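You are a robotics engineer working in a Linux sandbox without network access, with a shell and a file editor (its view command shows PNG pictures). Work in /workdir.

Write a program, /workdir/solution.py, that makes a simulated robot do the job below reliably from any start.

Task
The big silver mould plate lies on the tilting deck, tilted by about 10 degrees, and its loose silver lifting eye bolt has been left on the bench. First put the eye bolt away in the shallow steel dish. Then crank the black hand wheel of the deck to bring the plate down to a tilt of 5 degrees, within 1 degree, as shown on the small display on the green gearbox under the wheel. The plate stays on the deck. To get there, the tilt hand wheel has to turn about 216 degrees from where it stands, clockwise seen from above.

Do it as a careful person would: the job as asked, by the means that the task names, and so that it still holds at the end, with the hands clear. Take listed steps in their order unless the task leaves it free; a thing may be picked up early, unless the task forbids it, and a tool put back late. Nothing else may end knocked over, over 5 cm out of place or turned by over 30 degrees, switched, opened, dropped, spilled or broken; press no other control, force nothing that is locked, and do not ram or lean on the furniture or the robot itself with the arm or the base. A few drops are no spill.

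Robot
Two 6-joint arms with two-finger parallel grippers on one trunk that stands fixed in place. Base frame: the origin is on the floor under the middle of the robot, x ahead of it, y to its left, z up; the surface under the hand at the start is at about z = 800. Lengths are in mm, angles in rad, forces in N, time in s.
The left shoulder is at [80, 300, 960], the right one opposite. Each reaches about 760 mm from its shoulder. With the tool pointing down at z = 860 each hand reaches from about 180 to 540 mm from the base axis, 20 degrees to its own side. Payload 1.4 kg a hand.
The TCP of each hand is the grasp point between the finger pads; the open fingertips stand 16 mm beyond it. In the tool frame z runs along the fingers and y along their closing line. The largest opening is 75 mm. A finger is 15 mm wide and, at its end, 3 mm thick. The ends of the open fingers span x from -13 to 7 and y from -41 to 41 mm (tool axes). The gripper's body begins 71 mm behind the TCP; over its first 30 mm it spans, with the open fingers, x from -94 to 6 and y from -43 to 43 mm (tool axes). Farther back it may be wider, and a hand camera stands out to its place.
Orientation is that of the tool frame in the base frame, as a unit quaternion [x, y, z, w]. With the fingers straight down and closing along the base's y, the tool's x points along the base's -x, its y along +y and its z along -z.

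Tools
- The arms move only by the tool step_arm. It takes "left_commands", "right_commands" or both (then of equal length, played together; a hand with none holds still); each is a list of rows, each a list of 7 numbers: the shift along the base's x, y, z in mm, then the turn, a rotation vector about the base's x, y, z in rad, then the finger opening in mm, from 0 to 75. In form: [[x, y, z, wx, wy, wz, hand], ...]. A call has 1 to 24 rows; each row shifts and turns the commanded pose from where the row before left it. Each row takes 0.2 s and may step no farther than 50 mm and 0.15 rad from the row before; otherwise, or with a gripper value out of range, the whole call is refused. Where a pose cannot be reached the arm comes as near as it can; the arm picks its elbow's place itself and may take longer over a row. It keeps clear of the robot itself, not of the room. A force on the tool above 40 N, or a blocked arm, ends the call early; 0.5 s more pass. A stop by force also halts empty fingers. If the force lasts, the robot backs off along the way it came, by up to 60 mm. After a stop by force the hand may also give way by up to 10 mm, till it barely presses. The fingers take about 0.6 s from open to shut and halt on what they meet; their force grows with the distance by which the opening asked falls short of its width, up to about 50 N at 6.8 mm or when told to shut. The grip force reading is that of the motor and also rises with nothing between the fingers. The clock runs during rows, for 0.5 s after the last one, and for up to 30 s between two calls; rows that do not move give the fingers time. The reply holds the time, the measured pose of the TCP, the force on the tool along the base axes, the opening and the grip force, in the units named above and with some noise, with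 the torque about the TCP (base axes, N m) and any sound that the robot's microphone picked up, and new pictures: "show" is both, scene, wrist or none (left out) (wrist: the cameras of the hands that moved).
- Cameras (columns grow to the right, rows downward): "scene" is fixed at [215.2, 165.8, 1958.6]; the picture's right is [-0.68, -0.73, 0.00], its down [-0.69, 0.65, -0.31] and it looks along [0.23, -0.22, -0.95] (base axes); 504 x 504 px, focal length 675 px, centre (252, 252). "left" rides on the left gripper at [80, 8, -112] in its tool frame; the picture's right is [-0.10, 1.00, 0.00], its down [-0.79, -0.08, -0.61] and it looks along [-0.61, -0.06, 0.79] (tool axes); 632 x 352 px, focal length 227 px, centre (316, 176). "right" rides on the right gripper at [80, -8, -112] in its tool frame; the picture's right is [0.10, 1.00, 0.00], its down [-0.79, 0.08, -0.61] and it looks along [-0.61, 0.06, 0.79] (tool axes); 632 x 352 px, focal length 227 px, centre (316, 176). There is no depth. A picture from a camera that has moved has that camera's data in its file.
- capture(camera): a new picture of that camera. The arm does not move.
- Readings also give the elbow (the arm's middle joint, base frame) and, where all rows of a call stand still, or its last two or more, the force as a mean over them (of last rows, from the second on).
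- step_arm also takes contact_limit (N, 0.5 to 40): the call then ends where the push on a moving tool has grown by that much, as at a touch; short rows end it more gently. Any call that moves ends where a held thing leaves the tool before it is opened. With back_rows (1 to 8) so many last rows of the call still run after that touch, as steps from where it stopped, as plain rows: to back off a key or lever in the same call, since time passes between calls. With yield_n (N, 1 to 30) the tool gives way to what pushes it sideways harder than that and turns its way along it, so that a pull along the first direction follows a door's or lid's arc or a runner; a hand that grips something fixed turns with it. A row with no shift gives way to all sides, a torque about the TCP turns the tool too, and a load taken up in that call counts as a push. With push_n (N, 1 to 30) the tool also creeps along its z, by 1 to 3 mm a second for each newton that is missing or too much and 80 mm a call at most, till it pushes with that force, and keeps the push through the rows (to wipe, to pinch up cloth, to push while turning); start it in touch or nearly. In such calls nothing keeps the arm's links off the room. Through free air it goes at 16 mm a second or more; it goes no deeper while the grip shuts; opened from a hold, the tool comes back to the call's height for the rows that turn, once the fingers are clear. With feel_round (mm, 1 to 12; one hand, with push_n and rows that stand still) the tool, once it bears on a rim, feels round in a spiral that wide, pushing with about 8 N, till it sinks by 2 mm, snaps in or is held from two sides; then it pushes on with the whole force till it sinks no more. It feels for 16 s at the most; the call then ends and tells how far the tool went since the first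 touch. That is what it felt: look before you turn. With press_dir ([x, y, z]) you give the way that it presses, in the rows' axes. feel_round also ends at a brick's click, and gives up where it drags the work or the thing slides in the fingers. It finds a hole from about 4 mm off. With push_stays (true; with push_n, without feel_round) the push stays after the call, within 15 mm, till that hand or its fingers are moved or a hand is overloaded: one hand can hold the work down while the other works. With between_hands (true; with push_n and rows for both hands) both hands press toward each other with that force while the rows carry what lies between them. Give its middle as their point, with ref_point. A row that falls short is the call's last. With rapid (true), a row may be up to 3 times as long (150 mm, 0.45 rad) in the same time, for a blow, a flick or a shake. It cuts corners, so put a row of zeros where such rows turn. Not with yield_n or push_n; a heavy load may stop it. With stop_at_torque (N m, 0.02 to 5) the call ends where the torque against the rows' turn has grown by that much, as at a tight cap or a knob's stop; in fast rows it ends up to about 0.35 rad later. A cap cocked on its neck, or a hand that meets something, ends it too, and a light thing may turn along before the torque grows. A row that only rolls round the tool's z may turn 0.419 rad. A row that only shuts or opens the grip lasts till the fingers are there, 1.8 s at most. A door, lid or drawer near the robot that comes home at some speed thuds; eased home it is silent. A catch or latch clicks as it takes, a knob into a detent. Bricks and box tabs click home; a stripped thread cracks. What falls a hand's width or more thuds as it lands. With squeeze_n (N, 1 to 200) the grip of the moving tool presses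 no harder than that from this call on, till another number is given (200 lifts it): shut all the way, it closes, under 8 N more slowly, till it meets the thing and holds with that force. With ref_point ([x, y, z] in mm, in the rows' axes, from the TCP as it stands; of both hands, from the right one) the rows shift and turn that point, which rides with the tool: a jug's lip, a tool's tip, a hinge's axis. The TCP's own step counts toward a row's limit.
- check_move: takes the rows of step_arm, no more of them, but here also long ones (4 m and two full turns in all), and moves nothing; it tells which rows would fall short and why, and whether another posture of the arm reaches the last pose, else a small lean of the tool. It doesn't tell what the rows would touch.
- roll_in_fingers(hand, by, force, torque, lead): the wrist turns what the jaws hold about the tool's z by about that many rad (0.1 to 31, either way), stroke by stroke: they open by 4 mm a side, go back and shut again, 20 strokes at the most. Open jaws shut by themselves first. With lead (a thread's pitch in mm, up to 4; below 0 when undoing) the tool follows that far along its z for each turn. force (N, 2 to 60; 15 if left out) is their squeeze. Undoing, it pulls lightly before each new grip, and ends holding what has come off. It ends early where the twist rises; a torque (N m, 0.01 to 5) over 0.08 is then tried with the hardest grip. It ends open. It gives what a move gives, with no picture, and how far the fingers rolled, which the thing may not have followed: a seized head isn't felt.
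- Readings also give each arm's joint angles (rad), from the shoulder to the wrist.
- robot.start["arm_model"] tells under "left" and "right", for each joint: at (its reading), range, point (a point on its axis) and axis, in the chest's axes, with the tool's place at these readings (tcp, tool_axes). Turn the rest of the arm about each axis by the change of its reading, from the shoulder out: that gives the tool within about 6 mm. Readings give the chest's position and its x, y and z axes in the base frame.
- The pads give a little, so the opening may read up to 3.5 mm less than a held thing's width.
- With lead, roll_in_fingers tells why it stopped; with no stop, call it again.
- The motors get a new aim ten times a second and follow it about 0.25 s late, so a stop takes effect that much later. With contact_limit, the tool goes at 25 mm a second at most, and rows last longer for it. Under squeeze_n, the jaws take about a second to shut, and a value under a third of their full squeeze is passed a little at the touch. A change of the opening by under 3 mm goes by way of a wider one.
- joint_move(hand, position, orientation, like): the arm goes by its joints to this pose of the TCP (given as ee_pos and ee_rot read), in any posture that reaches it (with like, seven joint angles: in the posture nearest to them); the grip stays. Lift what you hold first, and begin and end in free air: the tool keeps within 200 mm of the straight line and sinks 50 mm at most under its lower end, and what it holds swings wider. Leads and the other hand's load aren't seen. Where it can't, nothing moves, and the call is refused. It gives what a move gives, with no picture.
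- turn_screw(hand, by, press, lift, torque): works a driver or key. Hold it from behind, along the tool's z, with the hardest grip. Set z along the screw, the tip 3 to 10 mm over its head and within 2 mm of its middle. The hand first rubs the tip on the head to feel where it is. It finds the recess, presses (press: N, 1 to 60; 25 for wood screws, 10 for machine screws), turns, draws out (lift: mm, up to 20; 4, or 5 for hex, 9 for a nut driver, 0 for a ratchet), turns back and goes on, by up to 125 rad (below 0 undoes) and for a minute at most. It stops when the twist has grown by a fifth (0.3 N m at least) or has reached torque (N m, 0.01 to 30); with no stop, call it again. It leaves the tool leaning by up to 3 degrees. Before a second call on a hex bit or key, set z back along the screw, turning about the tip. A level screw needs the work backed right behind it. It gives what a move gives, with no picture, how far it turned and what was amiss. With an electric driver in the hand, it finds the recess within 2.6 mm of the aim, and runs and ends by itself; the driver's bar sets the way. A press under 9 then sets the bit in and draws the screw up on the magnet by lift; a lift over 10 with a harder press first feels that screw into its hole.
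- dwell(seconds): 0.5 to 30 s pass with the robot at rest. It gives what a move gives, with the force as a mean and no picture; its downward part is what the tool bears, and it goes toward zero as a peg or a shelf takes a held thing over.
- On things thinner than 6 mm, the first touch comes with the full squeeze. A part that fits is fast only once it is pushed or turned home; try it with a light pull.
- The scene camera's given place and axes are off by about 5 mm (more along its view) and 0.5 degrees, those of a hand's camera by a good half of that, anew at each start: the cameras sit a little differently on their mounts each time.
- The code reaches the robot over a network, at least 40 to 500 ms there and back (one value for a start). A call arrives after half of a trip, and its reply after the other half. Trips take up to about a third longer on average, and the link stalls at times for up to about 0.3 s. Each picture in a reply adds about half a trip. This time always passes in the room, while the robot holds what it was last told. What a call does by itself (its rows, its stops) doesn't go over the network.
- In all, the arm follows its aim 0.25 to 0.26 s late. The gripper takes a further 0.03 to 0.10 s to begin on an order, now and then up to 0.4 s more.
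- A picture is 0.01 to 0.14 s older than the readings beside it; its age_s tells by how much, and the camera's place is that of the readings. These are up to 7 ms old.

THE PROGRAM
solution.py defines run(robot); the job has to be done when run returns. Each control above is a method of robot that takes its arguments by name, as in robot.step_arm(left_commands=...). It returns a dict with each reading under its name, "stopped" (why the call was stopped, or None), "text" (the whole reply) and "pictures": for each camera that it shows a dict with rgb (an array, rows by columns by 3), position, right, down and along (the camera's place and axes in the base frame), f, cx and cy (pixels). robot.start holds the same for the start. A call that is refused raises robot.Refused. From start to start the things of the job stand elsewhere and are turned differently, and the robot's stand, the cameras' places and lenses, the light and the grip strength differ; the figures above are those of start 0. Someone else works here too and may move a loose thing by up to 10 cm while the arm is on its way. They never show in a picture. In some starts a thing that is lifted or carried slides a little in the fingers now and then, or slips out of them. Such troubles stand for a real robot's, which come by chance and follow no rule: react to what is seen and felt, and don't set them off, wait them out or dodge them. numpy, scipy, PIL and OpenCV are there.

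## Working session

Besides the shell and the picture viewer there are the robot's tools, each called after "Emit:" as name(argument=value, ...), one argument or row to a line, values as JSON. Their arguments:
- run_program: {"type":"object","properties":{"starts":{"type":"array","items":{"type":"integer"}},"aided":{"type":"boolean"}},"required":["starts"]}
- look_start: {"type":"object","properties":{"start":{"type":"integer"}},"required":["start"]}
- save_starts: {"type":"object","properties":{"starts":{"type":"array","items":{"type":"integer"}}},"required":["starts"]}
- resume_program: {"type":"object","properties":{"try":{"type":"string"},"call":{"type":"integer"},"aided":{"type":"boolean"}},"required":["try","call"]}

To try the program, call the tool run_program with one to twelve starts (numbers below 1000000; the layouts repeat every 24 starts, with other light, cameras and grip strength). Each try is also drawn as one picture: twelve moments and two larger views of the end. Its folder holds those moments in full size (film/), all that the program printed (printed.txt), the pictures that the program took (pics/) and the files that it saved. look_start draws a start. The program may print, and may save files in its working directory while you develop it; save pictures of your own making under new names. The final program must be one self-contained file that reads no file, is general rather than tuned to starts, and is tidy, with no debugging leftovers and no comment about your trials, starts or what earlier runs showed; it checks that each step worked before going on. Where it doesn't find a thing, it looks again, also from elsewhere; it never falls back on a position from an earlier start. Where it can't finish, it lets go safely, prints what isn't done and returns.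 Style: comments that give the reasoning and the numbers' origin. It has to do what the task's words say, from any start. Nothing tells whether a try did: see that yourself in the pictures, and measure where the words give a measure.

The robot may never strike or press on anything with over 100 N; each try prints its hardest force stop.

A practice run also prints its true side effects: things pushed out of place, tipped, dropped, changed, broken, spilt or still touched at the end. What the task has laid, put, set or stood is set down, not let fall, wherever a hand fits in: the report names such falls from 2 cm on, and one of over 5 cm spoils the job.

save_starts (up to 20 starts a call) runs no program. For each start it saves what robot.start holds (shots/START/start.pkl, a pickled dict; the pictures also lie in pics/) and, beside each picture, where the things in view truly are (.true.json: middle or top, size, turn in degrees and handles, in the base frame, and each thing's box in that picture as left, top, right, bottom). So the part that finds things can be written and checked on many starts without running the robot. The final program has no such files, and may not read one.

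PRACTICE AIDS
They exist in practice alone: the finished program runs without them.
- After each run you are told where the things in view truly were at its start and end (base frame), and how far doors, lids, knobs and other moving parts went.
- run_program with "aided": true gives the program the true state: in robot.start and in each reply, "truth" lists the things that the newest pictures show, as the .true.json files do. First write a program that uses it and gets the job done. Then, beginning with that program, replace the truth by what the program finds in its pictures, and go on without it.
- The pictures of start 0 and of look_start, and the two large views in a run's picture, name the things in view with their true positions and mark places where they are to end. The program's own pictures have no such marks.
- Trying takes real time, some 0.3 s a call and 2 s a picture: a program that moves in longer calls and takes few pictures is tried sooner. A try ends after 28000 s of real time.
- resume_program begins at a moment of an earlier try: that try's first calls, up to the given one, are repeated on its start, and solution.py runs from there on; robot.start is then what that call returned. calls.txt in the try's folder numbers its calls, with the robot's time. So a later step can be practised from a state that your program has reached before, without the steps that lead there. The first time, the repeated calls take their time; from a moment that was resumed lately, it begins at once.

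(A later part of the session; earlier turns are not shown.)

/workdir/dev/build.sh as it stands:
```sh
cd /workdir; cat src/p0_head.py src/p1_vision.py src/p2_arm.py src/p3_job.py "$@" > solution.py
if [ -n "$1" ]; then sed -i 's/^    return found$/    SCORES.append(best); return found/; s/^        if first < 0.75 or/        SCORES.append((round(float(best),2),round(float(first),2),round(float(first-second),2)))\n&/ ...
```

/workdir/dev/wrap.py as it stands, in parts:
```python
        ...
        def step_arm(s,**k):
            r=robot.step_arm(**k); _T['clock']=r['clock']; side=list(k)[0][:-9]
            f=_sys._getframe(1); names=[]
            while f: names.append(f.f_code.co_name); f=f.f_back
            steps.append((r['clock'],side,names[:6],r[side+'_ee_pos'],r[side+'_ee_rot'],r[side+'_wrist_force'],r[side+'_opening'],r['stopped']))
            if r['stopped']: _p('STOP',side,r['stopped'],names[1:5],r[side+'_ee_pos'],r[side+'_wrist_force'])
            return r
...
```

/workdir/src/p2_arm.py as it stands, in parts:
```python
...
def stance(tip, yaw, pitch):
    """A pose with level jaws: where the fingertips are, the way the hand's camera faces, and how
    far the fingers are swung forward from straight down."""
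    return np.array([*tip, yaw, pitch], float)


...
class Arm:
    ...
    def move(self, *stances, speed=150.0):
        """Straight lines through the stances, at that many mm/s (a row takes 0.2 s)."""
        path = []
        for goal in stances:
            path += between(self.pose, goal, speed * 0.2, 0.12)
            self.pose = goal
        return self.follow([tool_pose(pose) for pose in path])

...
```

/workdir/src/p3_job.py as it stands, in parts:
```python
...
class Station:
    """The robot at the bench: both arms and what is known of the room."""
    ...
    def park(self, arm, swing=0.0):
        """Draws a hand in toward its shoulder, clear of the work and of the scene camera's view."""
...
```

Emit:
run_program(
  starts=[20,21,4,19,6,12,16,17,5,10,15,18],
  aided=true,
)

```text
start 20: the program ran to its end; ended at 115 s after 100 calls; force stops 0; side effects: dish was pushed out of place; picture: runs/030_start20/film.png
truly, at the start (base frame, mm): eye bolt middle [281.0, -106.0, 804.0], turned 118.0 degrees; steel parts dish middle [429.0, -69.0, 821.0], turned -161.0 degrees; tilt hand wheel middle [596.0, 5.0, 1021.0], turned to 455.7 degrees (shut 0.0, open 2160.0)
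truly, at the end (base frame, mm): eye bolt middle [352.0, -54.0, 818.0], turned 105.0 degrees; steel parts dish middle [349.0, -55.0, 821.0], turned -163.0 degrees; tilt hand wheel middle [596.0, 5.0, 1021.0], turned to 455.7 degrees (shut 0.0, open 2160.0)
truly, parts that move: tilt hand wheel turns from 0 (shut) to 2160 (open) degrees: 455.7 at the start, 455.7 to 455.7 on the way, 455.7 at the end
staged [('bolt', [281.0, -106.0, 804.0], 118.0, 0), ('dish', [339.0, -60.0, 821.0], -164.0, 0)]
ended  [('bolt', [352.0, -54.0, 818.0], 105.0, 0), ('dish', [349.0, -55.0, 821.0], -163.0, 0)]

start 21: the program ran to its end; ended at 110 s after 97 calls; force stops 0; side effects: dish was pushed out of place; picture: runs/030_start21/film.png
truly, at the start (base frame, mm): eye bolt middle [353.0, 28.0, 804.0], turned -156.0 degrees; steel parts dish middle [362.0, -132.0, 821.0], turned -50.0 degrees; tilt hand wheel middle [546.0, 105.0, 1021.0], turned to 455.7 degrees (shut 0.0, open 2160.0)
truly, at the end (base frame, mm): eye bolt middle [385.0, -78.0, 818.0], turned -152.0 degrees; steel parts dish middle [381.0, -75.0, 821.0], turned -48.0 degrees; tilt hand wheel middle [546.0, 105.0, 1021.0], turned to 455.7 degrees (shut 0.0, open 2160.0)
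truly, parts that move: tilt hand wheel turns from 0 (shut) to 2160 (open) degrees: 455.7 at the start, 455.7 to 455.7 on the way, 455.7 at the end
staged [('bolt', [353.0, 28.0, 804.0], -156.0, 0), ('dish', [377.0, -55.0, 821.0], -50.0, 0)]
ended  [('bolt', [385.0, -78.0, 818.0], -152.0, 0), ('dish', [381.0, -75.0, 821.0], -48.0, 0)]

start 4: the program ran to its end; ended at 112 s after 104 calls; force stops 0; side effects: dish was pushed out of place; picture: runs/030_start4/film.png
truly, at the start (base frame, mm): eye bolt middle [329.0, -8.0, 804.0], turned 30.0 degrees; steel parts dish middle [396.0, -162.0, 821.0], turned -86.0 degrees; tilt hand wheel middle [546.0, 55.0, 1021.0], turned to 455.7 degrees (shut 0.0, open 2160.0); tilting deck middle [769.0, 530.0, 889.0], turned to 9.5 degrees (shut 0.0, open 45.0)
truly, at the end (base frame, mm): eye bolt middle [406.0, -97.0, 818.0], turned 23.0 degrees; steel parts dish middle [388.0, -101.0, 821.0], turned -94.0 degrees; tilt hand wheel middle [546.0, 55.0, 1021.0], turned to 455.7 degrees (shut 0.0, open 2160.0)
truly, parts that move: tilt hand wheel turns from 0 (shut) to 2160 (open) degrees: 455.7 at the start, 455.7 to 455.7 on the way, 455.7 at the end; tilting deck turns from 0 (shut) to 45 (open) degrees: 9.5 at the start, 9.5 to 9.5 on the way, 9.5 at the end
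staged [('bolt', [329.0, -8.0, 804.0], 30.0, 0), ('dish', [380.0, -88.0, 821.0], -89.0, 0)]
ended  [('bolt', [406.0, -97.0, 818.0], 23.0, 0), ('dish', [388.0, -101.0, 821.0], -94.0, 0)]

start 19: the program ran to its end; ended at 97 s after 84 calls; force stops 0; side effects: dish was pushed out of place; picture: runs/030_start19/film.png
truly, at the start (base frame, mm): eye bolt middle [340.0, -47.0, 804.0], turned -4.0 degrees; steel parts dish middle [380.0, -219.0, 821.0], turned -18.0 degrees; tilt hand wheel middle [596.0, 5.0, 1021.0], turned to 455.7 degrees (shut 0.0, open 2160.0)
truly, at the end (base frame, mm): eye bolt middle [362.0, -139.0, 818.0], turned 7.0 degrees; steel parts dish middle [344.0, -141.0, 821.0], turned -27.0 degrees; tilt hand wheel middle [596.0, 5.0, 1021.0], turned to 455.7 degrees (shut 0.0, open 2160.0)
truly, parts that move: tilt hand wheel turns from 0 (shut) to 2160 (open) degrees: 455.7 at the start, 455.7 to 455.7 on the way, 455.7 at the end
staged [('bolt', [428.0, -1.0, 804.0], 7.0, 0), ('dish', [343.0, -141.0, 821.0], -27.0, 0)]
ended  [('bolt', [362.0, -139.0, 818.0], 7.0, 0), ('dish', [344.0, -141.0, 821.0], -27.0, 0)]

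start 6: the program ran to its end; ended at 284 s after 221 calls; force stops 0; side effects: dish was pushed out of place; picture: runs/030_start6/film.png
truly, at the start (base frame, mm): eye bolt middle [282.0, -63.0, 804.0], turned -4.0 degrees; steel parts dish middle [425.0, -65.0, 821.0], turned 95.0 degrees; tilt hand wheel middle [596.0, 55.0, 1021.0], turned to 455.7 degrees (shut 0.0, open 2160.0)
truly, at the end (base frame, mm): eye bolt middle [297.0, -68.0, 804.0], turned 13.0 degrees; steel parts dish middle [365.0, 35.0, 821.0], turned 90.0 degrees; tilt hand wheel middle [596.0, 55.0, 1021.0], turned to 455.7 degrees (shut 0.0, open 2160.0)
truly, parts that move: tilt hand wheel turns from 0 (shut) to 2160 (open) degrees: 455.7 at the start, 455.7 to 455.7 on the way, 455.7 at the end
staged [('bolt', [282.0, -63.0, 804.0], -4.0, 0), ('dish', [302.0, 3.0, 821.0], 91.0, 0)]
UNFINISHED the eye bolt could not be picked up and carried
ended  [('bolt', [297.0, -68.0, 804.0], 13.0, 0), ('dish', [365.0, 35.0, 821.0], 90.0, 0)]

start 12: the program ran to its end; ended at 126 s after 101 calls; force stops 0; side effects: dish was pushed out of place; picture: runs/030_start12/film.png
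truly, at the start (base frame, mm): eye bolt middle [286.0, -110.0, 804.0], turned -169.0 degrees; steel parts dish middle [455.0, -107.0, 821.0], turned 103.0 degrees; tilt hand wheel middle [596.0, 5.0, 1021.0], turned to 455.7 degrees (shut 0.0, open 2160.0)
truly, at the end (base frame, mm): eye bolt middle [290.0, -198.0, 818.0], turned -172.0 degrees; steel parts dish middle [277.0, -197.0, 821.0], turned 97.0 degrees; tilt hand wheel middle [596.0, 5.0, 1021.0], turned to 455.7 degrees (shut 0.0, open 2160.0)
truly, parts that move: tilt hand wheel turns from 0 (shut) to 2160 (open) degrees: 455.7 at the start, 455.7 to 455.7 on the way, 455.7 at the end
staged [('bolt', [286.0, -110.0, 804.0], -169.0, 0), ('dish', [283.0, -185.0, 821.0], 103.0, 0)]
ended  [('bolt', [290.0, -198.0, 818.0], -172.0, 0), ('dish', [277.0, -197.0, 821.0], 97.0, 0)]

start 16: the program ran to its end; ended at 88 s after 62 calls; force stops 0; side effects: dish was pushed out of place; picture: runs/030_start16/film.png
truly, at the start (base frame, mm): eye bolt middle [301.0, -89.0, 804.0], turned 113.0 degrees; steel parts dish middle [460.0, -197.0, 821.0], turned -25.0 degrees; tilt hand wheel middle [596.0, 5.0, 1021.0], turned to 455.7 degrees (shut 0.0, open 2160.0)
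truly, at the end (base frame, mm): eye bolt middle [390.0, 5.0, 818.0], turned 112.0 degrees; steel parts dish middle [391.0, -4.0, 821.0], turned -34.0 degrees; tilt hand wheel middle [596.0, 5.0, 1021.0], turned to 455.7 degrees (shut 0.0, open 2160.0)
truly, parts that move: tilt hand wheel turns from 0 (shut) to 2160 (open) degrees: 455.7 at the start, 455.7 to 455.7 on the way, 455.7 at the end
staged [('bolt', [301.0, -89.0, 804.0], 113.0, 0), ('dish', [391.0, -4.0, 821.0], -34.0, 0)]
ended  [('bolt', [390.0, 5.0, 818.0], 112.0, 0), ('dish', [391.0, -4.0, 821.0], -34.0, 0)]

start 17: the program ran to its end; ended at 106 s after 91 calls; force stops 0; side effects: dish was pushed out of place; picture: runs/030_start17/film.png
truly, at the start (base frame, mm): eye bolt middle [385.0, 49.0, 804.0], turned -64.0 degrees; steel parts dish middle [399.0, -129.0, 821.0], turned -107.0 degrees; tilt hand wheel middle [596.0, 105.0, 1021.0], turned to 455.7 degrees (shut 0.0, open 2160.0)
truly, at the end (base frame, mm): eye bolt middle [274.0, 35.0, 818.0], turned -77.0 degrees; steel parts dish middle [273.0, 38.0, 821.0], turned -113.0 degrees; tilt hand wheel middle [596.0, 105.0, 1021.0], turned to 455.7 degrees (shut 0.0, open 2160.0)
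truly, parts that move: tilt hand wheel turns from 0 (shut) to 2160 (open) degrees: 455.7 at the start, 455.7 to 455.7 on the way, 455.7 at the end
staged [('bolt', [385.0, 49.0, 804.0], -64.0, 0), ('dish', [273.0, 38.0, 821.0], -113.0, 0)]
ended  [('bolt', [274.0, 35.0, 818.0], -77.0, 0), ('dish', [273.0, 38.0, 821.0], -113.0, 0)]

start 5: the program ran to its end; ended at 112 s after 93 calls; force stops 0; side effects: dish was pushed out of place; picture: runs/030_start5/film.png
truly, at the start (base frame, mm): eye bolt middle [266.0, 21.0, 804.0], turned -127.0 degrees; steel parts dish middle [438.0, -22.0, 821.0], turned -13.0 degrees; tilt hand wheel middle [546.0, 105.0, 1021.0], turned to 455.7 degrees (shut 0.0, open 2160.0)
truly, at the end (base frame, mm): eye bolt middle [339.0, -42.0, 818.0], turned -143.0 degrees; steel parts dish middle [334.0, -45.0, 821.0], turned -10.0 degrees; tilt hand wheel middle [546.0, 105.0, 1021.0], turned to 455.7 degrees (shut 0.0, open 2160.0)
truly, parts that move: tilt hand wheel turns from 0 (shut) to 2160 (open) degrees: 455.7 at the start, 455.7 to 455.7 on the way, 455.7 at the end
staged [('bolt', [266.0, 21.0, 804.0], -127.0, 0), ('dish', [324.0, -36.0, 821.0], -11.0, 0)]
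ended  [('bolt', [339.0, -42.0, 818.0], -143.0, 0), ('dish', [334.0, -45.0, 821.0], -10.0, 0)]

start 10: the program ran to its end; ended at 110 s after 95 calls; force stops 0; side effects: dish was pushed out of place; picture: runs/030_start10/film.png
truly, at the start (base frame, mm): eye bolt middle [282.0, -114.0, 804.0], turned -162.0 degrees; steel parts dish middle [458.0, -195.0, 821.0], turned -76.0 degrees; tilt hand wheel middle [546.0, 5.0, 1021.0], turned to 455.7 degrees (shut 0.0, open 2160.0); tilting deck middle [769.0, 480.0, 889.0], turned to 9.5 degrees (shut 0.0, open 45.0); mould plate middle [775.0, 484.0, 993.0], turned -90.0 degrees
truly, at the end (base frame, mm): eye bolt middle [312.0, -202.0, 818.0], turned -168.0 degrees; steel parts dish middle [298.0, -202.0, 821.0], turned -67.0 degrees; tilt hand wheel middle [546.0, 5.0, 1021.0], turned to 455.7 degrees (shut 0.0, open 2160.0)
truly, parts that move: tilt hand wheel turns from 0 (shut) to 2160 (open) degrees: 455.7 at the start, 455.7 to 455.7 on the way, 455.7 at the end; tilting deck turns from 0 (shut) to 45 (open) degrees: 9.5 at the start, 9.5 to 9.5 on the way, 9.5 at the end
staged [('bolt', [282.0, -114.0, 804.0], -162.0, 0), ('dish', [293.0, -189.0, 821.0], -75.0, 0)]
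ended  [('bolt', [312.0, -202.0, 818.0], -168.0, 0), ('dish', [298.0, -202.0, 821.0], -67.0, 0)]

start 15: the program ran to its end; ended at 82 s after 78 calls; force stops 0; side effects: dish was pushed out of place; picture: runs/030_start15/film.png
truly, at the start (base frame, mm): eye bolt middle [265.0, -78.0, 804.0], turned -17.0 degrees; steel parts dish middle [490.0, -159.0, 821.0], turned -29.0 degrees; tilt hand wheel middle [546.0, 5.0, 1021.0], turned to 455.7 degrees (shut 0.0, open 2160.0); tilting deck middle [769.0, 480.0, 889.0], turned to 9.5 degrees (shut 0.0, open 45.0); mould plate middle [775.0, 484.0, 993.0], turned -90.0 degrees
truly, at the end (base frame, mm): eye bolt middle [331.0, -271.0, 818.0], turned 5.0 degrees; steel parts dish middle [324.0, -262.0, 821.0], turned -53.0 degrees; tilt hand wheel middle [546.0, 5.0, 1021.0], turned to 455.7 degrees (shut 0.0, open 2160.0)
truly, parts that move: tilt hand wheel turns from 0 (shut) to 2160 (open) degrees: 455.7 at the start, 455.7 to 455.7 on the way, 455.7 at the end; tilting deck turns from 0 (shut) to 45 (open) degrees: 9.5 at the start, 9.5 to 9.5 on the way, 9.5 at the end
staged [('bolt', [265.0, -78.0, 804.0], -17.0, 0), ('dish', [324.0, -262.0, 821.0], -53.0, 0)]
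The right arm stopped in row 10 (right hand): the arm was blocked (forearm on something outside); the commanded pose is now the measured one
ended  [('bolt', [331.0, -271.0, 818.0], 5.0, 0), ('dish', [324.0, -262.0, 821.0], -53.0, 0)]

start 18: the program ran to its end; ended at 260 s after 154 calls; force stops 0; side effects: dish was pushed out of place; picture: runs/030_start18/film.png
truly, at the start (base frame, mm): eye bolt middle [382.0, -160.0, 804.0], turned 142.0 degrees; steel parts dish middle [547.0, -115.0, 821.0], turned -170.0 degrees; tilt hand wheel middle [546.0, 5.0, 1021.0], turned to 455.7 degrees (shut 0.0, open 2160.0); tilting deck middle [769.0, 480.0, 889.0], turned to 9.5 degrees (shut 0.0, open 45.0); mould plate middle [775.0, 484.0, 993.0], turned -90.0 degrees
truly, at the end (base frame, mm): eye bolt middle [382.0, -160.0, 804.0], turned 142.0 degrees; steel parts dish middle [419.0, -105.0, 821.0], turned -174.0 degrees; tilt hand wheel middle [546.0, 5.0, 1021.0], turned to 455.7 degrees (shut 0.0, open 2160.0)
truly, parts that move: tilt hand wheel turns from 0 (shut) to 2160 (open) degrees: 455.7 at the start, 455.7 to 455.7 on the way, 455.7 at the end; tilting deck turns from 0 (shut) to 45 (open) degrees: 9.5 at the start, 9.5 to 9.5 on the way, 9.5 at the end
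staged [('bolt', [382.0, -160.0, 804.0], 142.0, 0), ('dish', [415.0, -99.0, 821.0], 176.0, 0)]
UNFINISHED the eye bolt could not be picked up and carried
ended  [('bolt', [382.0, -160.0, 804.0], 142.0, 0), ('dish', [419.0, -105.0, 821.0], -174.0, 0)]
```

```bash
cd /workdir; for s in 6 18; do echo == $s; cut -c1-130 runs/030_start$s/trace.txt | head -62; done; echo == 15; cut -c1-260 runs/030_start15/trace.txt | head -14
```

```text
== 6
   3.5     find_wheel scene ([ 600.    66.5 1028. ] [ 606.    6. 1087.]) score () true (455.70)
   3.5     find_dish scene [433.5 -64.  800. ] score (0.58) true ((425.00 -65.00 821.00))
   3.5     find_bolt scene ([261. -61. 805.] 6.25) score (0.75) true ((282.00 -63.00 804.00) -4.00)
   8.5     find_dish hand [418.5 -47.5 800. ] score (0.49) true ((425.00 -65.00 821.00))
  28.7     find_dish scene [309.    9.5 800. ] score (0.63) true ((302.00 3.00 821.00))
  28.7     find_bolt scene ([261. -61. 805.] 2.02) score (0.62) true ((282.00 -63.00 804.00) -4.00)
  34.1     find_dish hand [295.5  33.5 800. ] score (0.40) true ((302.00 3.00 821.00))
  48.0 draw_dish None ((0.40 62.94) [352.6  57.7 832. ])
  54.9     find_dish scene [373.5  38.  800. ] score (0.57) true ((364.00 36.00 821.00))
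  54.9     find_bolt scene ([261. -61. 805.] 6.25) score (0.74) true ((282.00 -63.00 804.00) -4.00)
  54.9 plan_grasp [307.  -62.6 800.   -0.    0.6] 
  59.1     find_bolt hand ([247.9 -26.6 811. ] 6.18) score (0.81) true ((282.00 -63.00 804.00) -4.00)
  59.1     find_dish hand None score (0.35) true ((364.00 36.00 821.00))
  59.1 plan_grasp [293.6 -30.  800.    0.2   0.6] 
  61.5     find_bolt hand ([242.4 -27.  811. ] 6.18) score (0.85) true ((282.00 -63.00 804.00) -4.00)
  61.5     find_dish hand None score (0.35) true ((364.00 36.00 821.00))
  64.9     find_bolt hand ([241.9 -31.9 811. ] 6.18) score (0.60) true ((282.00 -63.00 804.00) -4.00)
  64.9     find_dish hand None score (0.35) true ((364.00 36.00 821.00))
  73.6 touch_down True ([284.4 -38.2 821.3] [-0.1  1.3 -3.5])
  73.6     find_bolt hand ([223.4 -41.2 826.3] 6.18) score (0.76) true ((282.00 -63.00 804.00) -4.00)
  73.6     find_dish hand None score (0.35) true ((364.00 36.00 821.00))
  86.7 touch_down True ([268.6 -42.8 820.3] [ 2.4  1.9 -3.3])
  86.7     find_bolt hand ([222.6 -40.8 825.3] 6.21) score (0.77) true ((281.00 -64.00 804.00) -2.00)
  86.7     find_dish hand None score (0.35) true ((364.00 36.00 821.00))
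  89.3 pick True (5.90 [268.9 -43.5 821.4])
  90.8 lift True ([286.6 -45.7 874.2] 5.90)
  94.5 carry True ([391.1  45.9 875.3   0.4   0.6] [390.3  47.  876.4] 5.90)
  94.5     find_dish hand [375. 107. 800.] score (0.34) true ((364.00 36.00 821.00))
  97.7 carry True ([391.8 116.5 875.3   0.5   0.6] [391.1 119.4 873.8] 5.90)
  97.7     find_dish hand [372.  89. 800.] score (0.37) true ((364.00 36.00 821.00))
 100.5 carry True ([389.   98.2 875.3   0.5   0.6] [389.1  98.6 872.8] 5.90)
 100.5     find_dish hand [367.5  87.5 800. ] score (0.38) true ((364.00 36.00 821.00))
 106.9 touch_down True ([390.4  99.  868.6] [-1.1 -1.7 -2.4])
 111.8 carry True ([389.   98.2 875.3   0.5   0.6] [389.2  98.1 874.7] 5.90)
 111.8     find_dish hand [366.  86. 800.] score (0.38) true ((364.00 36.00 821.00))
 120.1 touch_down True ([393.6 103.5 866.9] [-2.  -1.4  0.4])
 125.1 carry True ([389.   98.2 875.3   0.5   0.6] [387.7  98.4 874. ] 5.90)
 125.1     find_dish hand [366.   87.5 800. ] score (0.37) true ((364.00 36.00 821.00))
 132.5 touch_down True ([391.6 103.6 868.1] [-1.5 -1.2  0.5])
 137.6 carry True ([389.   98.2 875.3   0.5   0.6] [388.5  99.  875.9] 5.90)
 137.6     find_dish hand [366.  86. 800.] score (0.39) true ((364.00 36.00 821.00))
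 153.5 touch_down True ([400.5 114.9 848.4] [-0.6 -2.4  4. ])
 160.6 carry True ([389.   98.2 875.3   0.5   0.6] [388.4 100.2 877. ] 5.90)
 160.6     find_dish hand [364.5  86.  800. ] score (0.37) true ((365.00 35.00 821.00))
 166.5 carry True ([286.6 -45.7 875.3   0.2   0.6] [285.3 -44.6 876.1] 5.90)
 184.3 touch_down True ([286.2 -44.1 822.5] [-0.8  0.2 -2.9])
 190.6     find_dish scene [375.   36.5 800. ] score (0.58) true ((365.00 35.00 821.00))
 190.6     find_bolt scene ([277. -73. 805.] 0.24) score (0.82) true ((297.00 -68.00 804.00) 13.00)
 190.6 plan_grasp [321.6 -61.9 800.    0.2   0.6] 
 195.6     find_bolt hand None score (0.52) true ((297.00 -68.00 804.00) 13.00)
 195.6     find_dish hand [346.5  59.4 800. ] score (0.43) true ((365.00 35.00 821.00))
 197.6     find_bolt hand None score (0.52) true ((297.00 -68.00 804.00) 13.00)
 197.6     find_dish hand [376.2  89.3 800. ] score (0.40) true ((365.00 35.00 821.00))
 197.6 pick False (36.10 [319.2 -54.7 916.4])
 201.5     find_dish scene [375.   36.5 800. ] score (0.58) true ((365.00 35.00 821.00))
 201.5     find_bolt scene ([277. -73. 805.] 0.24) score (0.96) true ((297.00 -68.00 804.00) 13.00)
 201.5 plan_grasp [321.6 -61.9 800.    0.2   0.6] 
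 205.8     find_bolt hand None score (0.52) true ((297.00 -68.00 804.00) 13.00)
 205.8     find_dish hand [344.7  56.3 800. ] score (0.41) true ((365.00 35.00 821.00))
 207.9     find_bolt hand None score (0.52) true ((297.00 -68.00 804.00) 13.00)
 207.9     find_dish hand [343.9  56.5 800. ] score (0.42) true ((365.00 35.00 821.00))
 207.9 pick False (36.10 [319.9 -53.  919.7])
== 18
   3.6     find_wheel scene ([ 545.    11.5 1028. ] [ 549.5  -47.5 1087. ]) score () true (455.70)
   3.6     find_dish scene [ 549.  -122.5  800. ] score (0.51) true ((547.00 -115.00 821.00))
   3.6     find_bolt scene ([ 404. -180.  805.] 2.48) score (0.80) true ((382.00 -160.00 804.00) 142.00)
   8.9     find_dish hand [ 550.5 -115.   800. ] score (0.54) true ((547.00 -115.00 821.00))
  29.9     find_dish scene [ 423.  -101.5  800. ] score (0.65) true ((415.00 -99.00 821.00))
  29.9     find_bolt scene None score (0.52) true ((382.00 -160.00 804.00) 142.00)
  36.0     find_bolt scene None score (0.52) true ((382.00 -160.00 804.00) 142.00)
  40.2     find_bolt hand ([ 402.2 -179.6  805. ] 2.48) score (0.92) true ((382.00 -160.00 804.00) 142.00)
  43.4     find_dish hand [423. -94. 800.] score (0.50) true ((415.00 -99.00 821.00))
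  43.4 draw_dish None ((0.72 61.91) [ 427.9 -104.2  871.1])
  51.9     find_dish scene [ 423.  -101.5  800. ] score (0.65) true ((415.00 -99.00 821.00))
  51.9     find_bolt scene ([ 384. -188.  805.] 2.23) score (0.52) true ((382.00 -160.00 804.00) 142.00)
  56.6     find_dish hand [418.5 -95.5 800. ] score (0.49) true ((415.00 -99.00 821.00))
  56.6 draw_dish None ((0.64 52.94) [ 418.6 -106.9  869.5])
  63.3     find_dish scene [ 423.  -101.5  800. ] score (0.65) true ((415.00 -99.00 821.00))
  63.3     find_bolt scene None score (0.52) true ((382.00 -160.00 804.00) 142.00)
  68.5     find_bolt scene None score (0.52) true ((382.00 -160.00 804.00) 142.00)
  73.0     find_bolt hand None score (0.52) true ((382.00 -160.00 804.00) 142.00)
  75.6     find_bolt hand ([ 403.2 -180.6  805. ] 2.48) score (0.94) true ((382.00 -160.00 804.00) 142.00)
  78.7     find_dish hand [423. -94. 800.] score (0.51) true ((415.00 -99.00 821.00))
  78.7 draw_dish None ((0.74 61.95) [ 426.5 -103.8  874.1])
  86.2     find_dish scene [ 423.  -101.5  800. ] score (0.65) true ((415.00 -99.00 821.00))
  86.2     find_bolt scene ([ 384. -188.  805.] 2.23) score (0.52) true ((382.00 -160.00 804.00) 142.00)
  86.2 plan_grasp [ 361.8 -159.6  800.    -0.9    0.5] 
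  90.6     find_bolt hand None score (0.52) true ((382.00 -160.00 804.00) 142.00)
  90.6     find_dish hand [ 416.1 -102.3  800. ] score (0.57) true ((415.00 -99.00 821.00))
  93.1     find_bolt hand None score (0.52) true ((382.00 -160.00 804.00) 142.00)
  93.1     find_dish hand [ 425.3 -105.6  800. ] score (0.53) true ((415.00 -99.00 821.00))
  93.1 pick False (36.10 [ 360.8 -162.6  894.3])
  96.7     find_dish scene [ 423.  -101.5  800. ] score (0.66) true ((415.00 -99.00 821.00))
  96.7     find_bolt scene None score (0.52) true ((382.00 -160.00 804.00) 142.00)
 101.8     find_bolt scene None score (0.52) true ((382.00 -160.00 804.00) 142.00)
 106.4     find_bolt hand None score (0.52) true ((382.00 -160.00 804.00) 142.00)
 108.9     find_bolt hand ([ 403.2 -181.6  805. ] 2.48) score (0.92) true ((382.00 -160.00 804.00) 142.00)
 108.9 plan_grasp [ 374.8 -159.4  800.    -0.7    0.6] 
 112.7     find_bolt hand None score (0.52) true ((382.00 -160.00 804.00) 142.00)
 112.7     find_dish hand [ 418.  -103.1  800. ] score (0.50) true ((415.00 -99.00 821.00))
 115.3     find_bolt hand None score (0.52) true ((382.00 -160.00 804.00) 142.00)
 115.3     find_dish hand [ 418.7 -101.9  800. ] score (0.50) true ((415.00 -99.00 821.00))
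 115.3 pick False (36.10 [ 373.7 -163.4  896. ])
 120.9     find_dish scene [ 423.  -101.5  800. ] score (0.65) true ((415.00 -99.00 821.00))
 120.9     find_bolt scene None score (0.52) true ((382.00 -160.00 804.00) 142.00)
 126.0     find_bolt scene None score (0.52) true ((382.00 -160.00 804.00) 142.00)
 130.7     find_bolt hand None score (0.52) true ((382.00 -160.00 804.00) 142.00)
 133.2     find_bolt hand ([ 403.2 -180.6  805. ] 2.48) score (0.91) true ((382.00 -160.00 804.00) 142.00)
 133.2 plan_grasp [ 374.8 -158.4  800.    -0.7    0.6] 
 137.1     find_bolt hand None score (0.52) true ((382.00 -160.00 804.00) 142.00)
 137.1     find_dish hand [ 419.1 -102.6  800. ] score (0.52) true ((415.00 -99.00 821.00))
 139.6     find_bolt hand None score (0.52) true ((382.00 -160.00 804.00) 142.00)
 139.6     find_dish hand [ 419.6 -104.1  800. ] score (0.51) true ((415.00 -99.00 821.00))
 139.6 pick False (36.10 [ 374.6 -161.1  895.2])
 145.1     find_dish scene [ 423.  -101.5  800. ] score (0.65) true ((415.00 -99.00 821.00))
 145.1     find_bolt scene None score (0.52) true ((382.00 -160.00 804.00) 142.00)
 150.2     find_bolt scene None score (0.52) true ((382.00 -160.00 804.00) 142.00)
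 154.7     find_bolt hand ([ 404.7 -178.   805. ] 2.51) score (0.61) true ((382.00 -160.00 804.00) 142.00)
 154.7 plan_grasp [ 375.6 -156.8  800.    -0.6    0.6] 
 158.9     find_bolt hand None score (0.52) true ((382.00 -160.00 804.00) 142.00)
 158.9     find_dish hand [ 419.8 -103.1  800. ] score (0.52) true ((415.00 -99.00 821.00))
 161.5     find_bolt hand ([ 397.4 -175.8  811. ] 2.48) score (0.53) true ((382.00 -160.00 804.00) 142.00)
 161.5     find_dish hand [ 419.9 -102.8  800. ] score (0.53) true ((415.00 -99.00 821.00))
 165.6     find_bolt hand ([ 391.5 -169.9  811. ] 2.51) score (0.62) true ((382.00 -160.00 804.00) 142.00)
 165.6     find_dish hand None score (0.35) true ((415.00 -99.00 821.00))
== 15
   3.2     find_wheel scene ([ 543.5   16.  1028. ] [ 548.5  -42.5 1087. ]) score () true (455.70)
   3.2     find_dish scene [ 489. -160.  800.] score (0.62) true ((490.00 -159.00 821.00))
   3.2     find_bolt scene ([241. -68. 805.] 6.00) score (0.76) true ((265.00 -78.00 804.00) -17.00)
   7.2     find_dish hand [ 474. -256.  800.] score (0.42) true ((463.00 -249.00 821.00))
  30.6     find_dish scene [ 321. -262.  800.] score (0.60) true ((324.00 -262.00 821.00))
  30.6     find_bolt scene ([241. -68. 805.] 6.00) score (0.89) true ((265.00 -78.00 804.00) -17.00)
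  30.6 plan_grasp [285.2 -80.7 800.   -0.3   0.2] 
  34.7 STOP right stopped in row 10 (right hand): the arm was blocked (forearm on something outside); the commanded pose is now the measured one ['move', 'travel', 'pick', 'f'] [483.9, -103.4, 841.0] [-0.9, -0.2, -0.2]
  34.7 pick False (35.80 [ 488.4 -104.6  825.6])
  39.1     find_dish scene [ 322.5 -262.   800. ] score (0.58) true ((324.00 -262.00 821.00))
  39.1     find_bolt scene ([241. -68. 805.] 6.00) score (0.90) true ((265.00 -78.00 804.00) -17.00)
  39.1 plan_grasp [285.2 -80.7 800.   -0.3   0.2] 
  42.7     find_bolt hand ([235.1 -79.2 811. ] 6.00) score (0.94) true ((265.00 -78.00 804.00) -17.00)
  42.7     find_dish hand [ 315.6 -248.2  800. ] score (0.36) true ((324.00 -262.00 821.00))
```

```bash
cd /workdir; python - <<'E'
import pickle,numpy as np
S=pickle.load(open('runs/030_start15/steps.pkl','rb'))
for s in S:
    if 15<s[0]<44: print(round(s[0],1),s[1],s[2][1:5],s[3],np.round(s[4],2),s[6],(s[7] or '')[:60])
L=pickle.load(open('runs/030_start6/log.pkl','rb'))
import cv2
ims=[]
for n,r,loc in L:
    if n!='start' and 'right' in r['pictures'] and (90<r['clock']<112 or 195<r['clock']<198): print(n,r['clock']); ims.append(r['pictures']['right']['rgb'][...,::-1])
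cv2.imwrite('view/m.png',np.vstack([np.hstack(ims[i:i+2]) for i in range(0,6,2)]))
E
sed -n 1,60p runs/030_start15/calls.txt | tr '\n' ';'
```

```text
19.9 right ['move', 'shift', 'run', 'run'] [267.2, -251.9, 847.3] [-0.16  0.97  0.02  0.21] 0.0 
20.6 right ['move', 'shift', 'run', 'run'] [267.1, -251.8, 847.4] [-0.16  0.97  0.02  0.21] 0.0 
21.4 right ['move', 'shift', 'settle', 'run'] [267.0, -251.8, 847.4] [-0.16  0.97  0.02  0.21] 0.0 
22.1 right ['move', 'shift', 'settle', 'run'] [267.0, -251.8, 847.4] [-0.16  0.97  0.02  0.21] 0.0 
22.9 right ['move', 'shift', 'settle', 'run'] [267.0, -251.8, 847.3] [-0.16  0.97  0.02  0.21] 0.0 
23.6 right ['move', 'shift', 'run', 'run'] [266.1, -252.2, 847.8] [-0.16  0.97  0.02  0.21] 0.0 
24.4 right ['move', 'shift', 'settle', 'run'] [266.1, -252.2, 847.8] [-0.16  0.97  0.02  0.21] 0.0 
25.2 right ['move', 'shift', 'settle', 'run'] [266.1, -252.2, 847.7] [-0.16  0.97  0.02  0.21] 0.0 
25.9 right ['move', 'shift', 'settle', 'run'] [266.1, -252.2, 847.7] [-0.16  0.97  0.02  0.21] 0.0 
27.3 right ['set_grip', 'let_go', 'run', 'run'] [264.9, -253.2, 847.7] [-0.16  0.97  0.02  0.21] 23.8 
28.1 right ['move', 'shift', 'rise_to', 'let_go'] [264.9, -253.2, 847.7] [-0.16  0.97  0.02  0.21] 23.8 
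30.6 right ['move', 'travel', 'park', 'run'] [490.6, -361.5, 898.8] [0.15 0.99 0.   0.  ] 24.2 
34.7 right ['move', 'travel', 'pick', 'f'] [483.9, -103.4, 841.0] [ 0.14  0.99 -0.01  0.08] 35.8 stopped in row 10 (right hand): the arm was blocked (forearm
36.1 right ['move', 'shift', 'rise_to', 'let_go'] [481.7, -105.1, 886.9] [ 0.14  0.99 -0.02  0.08] 35.8 
39.1 right ['move', 'travel', 'park', 'views'] [290.3, -371.7, 945.1] [ 0.15  0.99 -0.    0.  ] 35.8 
42.7 right ['move', 'travel', 'pick', 'f'] [276.3, -81.9, 880.0] [ 0.14  0.99 -0.01  0.09] 35.8 
1 1.6 s step_arm;2 3.2 s step_arm;3 3.2 s capture;4 3.5 s capture;5 7.2 s step_arm;6 7.2 s capture;7 10.3 s step_arm;8 11.0 s step_arm;9 11.8 s step_arm;10 12.6 s step_arm;11 13.9 s step_arm;12 14.7 s step_arm;13 19.9 s step_arm;14 20.6 s step_arm;15 21.4 s step_arm;16 22.1 s step_arm;17 22.9 s step_arm;18 23.6 s step_arm;19 24.4 s step_arm;20 25.2 s step_arm;21 25.9 s step_arm;22 27.3 s step_arm;23 28.1 s step_arm;24 30.6 s step_arm;25 30.7 s capture;26 30.8 s capture;27 30.9 s capture;28 34.7 s step_arm;29 36.1 s step_arm;30 39.1 s step_arm;31 39.1 s capture;32 42.7 s step_arm;33 42.7 s capture;34 44.6 s step_arm;35 45.4 s step_arm;36 45.5 s capture;37 46.9 s step_arm;38 47.6 s step_arm;39 48.4 s step_arm;40 49.2 s step_arm;41 49.9 s step_arm;42 50.7 s step_arm;43 51.5 s step_arm;44 52.2 s step_arm;45 53.0 s step_arm;46 53.0 s capture;47 55.1 s step_arm;48 56.8 s step_arm;49 57.6 s step_arm;50 58.3 s step_arm;51 59.5 s step_arm;52 60.8 s step_arm;53 62.0 s step_arm;54 62.0 s capture;55 63.7 s step_arm;56 64.5 s step_arm;57 64.5 s capture;58 65.7 s step_arm;59 66.4 s step_arm;60 67.2 s step_arm;Traceback (most recent call last):
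  File "<stdin>", line 9, in <module>
KeyError: 'clock'
```

View /workdir/view/m.png

```text
The path /workdir/view/m.png does not exist. Please provide a valid path.
```

View /workdir/runs/030_start15/film.png

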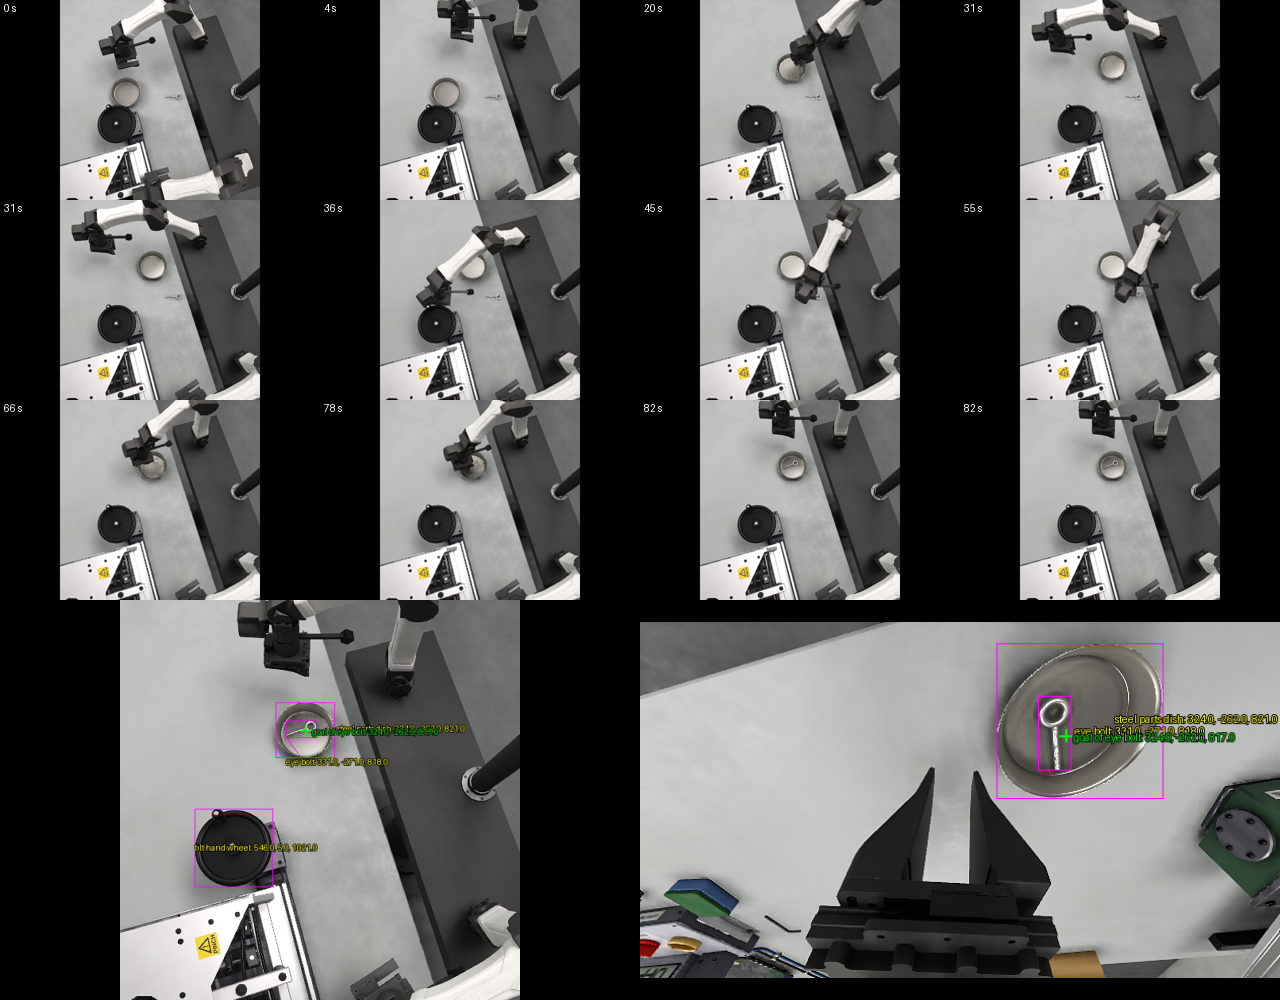

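```bash
cd /workdir; cat > dev/x4.py <<'E'
def run(robot):
    st=Station(robot); arm=st.right; st.park(arm)
    arm.move(stance([330,-250,900],0.3,0.35))
    for k in range(5):
        r=robot.step_arm(right_commands=[[-20,0,0,0,0,0,75]]*2)
        print(k,r['right_ee_pos'],r['stopped'],[x for x in r if not x.startswith(('left','right'))]); print('   ',r['text'][:420].replace('\n',' | '))
    for k in range(2):
        r=robot.step_arm(right_commands=[[20,0,0,0,0,0,75]]*2)
        print(k,r['right_ee_pos'],r['stopped']); print('   ',r['text'][:200].replace('\n',' | '))
    r=robot.step_arm(right_commands=[[40,0,0,0,0,0,75]]*12)
    print(r['right_ee_pos'],r['stopped']); print('   ',r['text'][:600].replace('\n',' | '))
    r=robot.step_arm(right_commands=[[-40,0,0,0,0,0,75]]*2)
    print(r['right_ee_pos'],r['stopped']); print('   ',r['text'][:200].replace('\n',' | '))
E
sh dev/build.sh dev/x4.py
python - <<'E'
import pickle,numpy as np,cv2
L=pickle.load(open('runs/030_start6/log.pkl','rb'))
print([(i,n) for i,(n,r,l) in enumerate(L)])
ims=[r['pictures']['right']['rgb'][...,::-1] for n,r,l in L if n=='dish_below']
sb=[r['pictures']['right']['rgb'][...,::-1] for n,r,l in L if n=='sight_bolt']
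ims=ims[1:5]+sb[5:7]
cv2.imwrite('view/m.png',np.vstack([np.hstack(ims[i:i+2]) for i in range(0,6,2)]))
E
```

```text
[(0, 'start'), (1, 'views'), (2, 'views'), (3, 'dish_below'), (4, 'run'), (5, 'run'), (6, 'views'), (7, 'dish_below'), (8, 'views'), (9, 'sight_bolt'), (10, 'sight_bolt'), (11, 'sight_bolt'), (12, 'sight_bolt'), (13, 'sight_bolt'), (14, 'dish_below'), (15, 'dish_below'), (16, 'dish_below'), (17, 'dish_below'), (18, 'dish_below'), (19, 'dish_below'), (20, 'dish_below'), (21, 'views'), (22, 'sight_bolt'), (23, 'sight_bolt'), (24, 'views'), (25, 'sight_bolt'), (26, 'sight_bolt'), (27, 'views'), (28, 'sight_bolt'), (29, 'sight_bolt'), (30, 'views'), (31, 'sight_bolt'), (32, 'sight_bolt'), (33, 'views'), (34, 'sight_bolt'), (35, 'sight_bolt'), (36, 'views'), (37, 'sight_bolt'), (38, 'sight_bolt'), (39, 'views'), (40, 'sight_bolt'), (41, 'sight_bolt'), (42, 'views'), (43, 'sight_bolt'), (44, 'sight_bolt'), (45, 'views'), (46, 'sight_bolt'), (47, 'sight_bolt'), (48, 'views'), (49, 'run'), (50, 'run')]
```

Emit:
run_program(
  starts=[15],
  aided=true,
)

```text
start 15: the program ran to its end; ended at 13 s after 11 calls; force stops 0; side effects: none; picture: runs/031_start15/film.png
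truly, at the start (base frame, mm): eye bolt middle [265.0, -78.0, 804.0], turned -17.0 degrees; steel parts dish middle [490.0, -159.0, 821.0], turned -29.0 degrees; tilt hand wheel middle [546.0, 5.0, 1021.0], turned to 455.7 degrees (shut 0.0, open 2160.0); tilting deck middle [769.0, 480.0, 889.0], turned to 9.5 degrees (shut 0.0, open 45.0); mould plate middle [775.0, 484.0, 993.0], turned -90.0 degrees
truly, at the end (base frame, mm): eye bolt middle [265.0, -78.0, 804.0], turned -17.0 degrees; steel parts dish middle [540.0, -202.0, 821.0], turned -34.0 degrees; tilt hand wheel middle [546.0, 5.0, 1021.0], turned to 455.7 degrees (shut 0.0, open 2160.0); tilting deck middle [769.0, 480.0, 889.0], turned to 9.5 degrees (shut 0.0, open 45.0); mould plate middle [775.0, 484.0, 993.0], turned -90.0 degrees
truly, parts that move: tilt hand wheel turns from 0 (shut) to 2160 (open) degrees: 455.7 at the start, 455.7 to 455.7 on the way, 455.7 at the end; tilting deck turns from 0 (shut) to 45 (open) degrees: 9.5 at the start, 9.5 to 9.5 on the way, 9.5 at the end
stopped', 'text', 'clock', 'chest position', 'chest axes', 'truth', 'pictures']
    clock: 6.8 | left_ee_pos: [399.1, 299.0, 885.8] | left_ee_rot: [0.006, 1.0, 0.003, 0.004] | left_wrist_force: [1.0, 0.4, 0.4] | left_ft_torque: [-0.01, -0.01, 0.02] | left_opening: 74.8 | left_grip_force: 0.1 | left_joint angles: [0.007, 0.466, 0.0, 1.625, 1.044, 1.578, -0.005] | left_elbow: [196.9, 299.0, 1196.2] | right_ee_pos: [250.0, -251.2, 917.2] | right_ee_rot: [-0.15, 0.972, 0.03, 0.176] | right_wrist_force: [1.9, -1.5, 0.9] | right
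4 [248.8, -251.2, 917.8] None ['stopped', 'text', 'clock', 'chest position', 'chest axes', 'truth', 'pictures']
    clock: 7.5 | left_ee_pos: [399.1, 299.0, 885.8] | left_ee_rot: [0.006, 1.0, 0.003, 0.004] | left_wrist_force: [0.0, -0.6, 0.3] | left_ft_torque: [0.01, 0.02, 0.0] | left_opening: 74.8 | left_grip_force: 0.0 | left_joint angles: [0.007, 0.466, 0.0, 1.625, 1.044, 1.578, -0.005] | left_elbow: [196.9, 299.0, 1196.2] | right_ee_pos: [248.8, -251.2, 917.8] | right_ee_rot: [-0.148, 0.972, 0.029, 0.177] | right_wrist_force: [2.5, -0.4, 1.4] | right
0 [282.4, -252.6, 914.0] None
    clock: 8.5 | left_ee_pos: [399.1, 299.1, 885.7] | left_ee_rot: [0.006, 1.0, 0.003, 0.004] | left_wrist_force: [-0.9, -1.0, -0.2] | left_ft_torque: [-0.01, 0.01, -0.02] | left_opening: 74.8 | left_grip_force: 0.1 | 
1 [322.0, -253.7, 914.0] None
    clock: 9.5 | left_ee_pos: [399.1, 299.0, 885.8] | left_ee_rot: [0.006, 1.0, 0.003, 0.004] | left_wrist_force: [0.0, 0.2, 0.2] | left_ft_torque: [0.02, -0.02, -0.02] | left_opening: 74.8 | left_grip_force: 0.1 | lef
[591.7, -251.4, 911.9] None
    clock: 11.5 | left_ee_pos: [399.1, 299.0, 885.8] | left_ee_rot: [0.006, 1.0, 0.003, 0.004] | left_wrist_force: [-0.3, -0.1, -0.6] | left_ft_torque: [0.01, 0.0, 0.03] | left_opening: 74.8 | left_grip_force: 0.1 | left_joint angles: [0.007, 0.466, 0.0, 1.625, 1.044, 1.578, -0.005] | left_elbow: [196.9, 299.0, 1196.2] | right_ee_pos: [591.7, -251.4, 911.9] | right_ee_rot: [-0.144, 0.976, 0.024, 0.163] | right_wrist_force: [-2.0, 1.3, -0.2] | right_ft_torque: [-0.07, 0.03, -0.08] | right_opening: 75.1 | right_grip_force: 0.1 | right_joint angles: [0.086, 1.14, 0.0, 0.335, 1.34, 1.504, -0.197] | right_elbow: [318.6, -277.5, 1068.
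[517.4, -253.3, 911.7] None
    clock: 12.6 | left_ee_pos: [399.1, 298.9, 885.8] | left_ee_rot: [0.006, 1.0, 0.003, 0.004] | left_wrist_force: [0.4, 0.7, 0.6] | left_ft_torque: [0.0, -0.01, 0.04] | left_opening: 74.8 | left_grip_force: 0.1 | left
```

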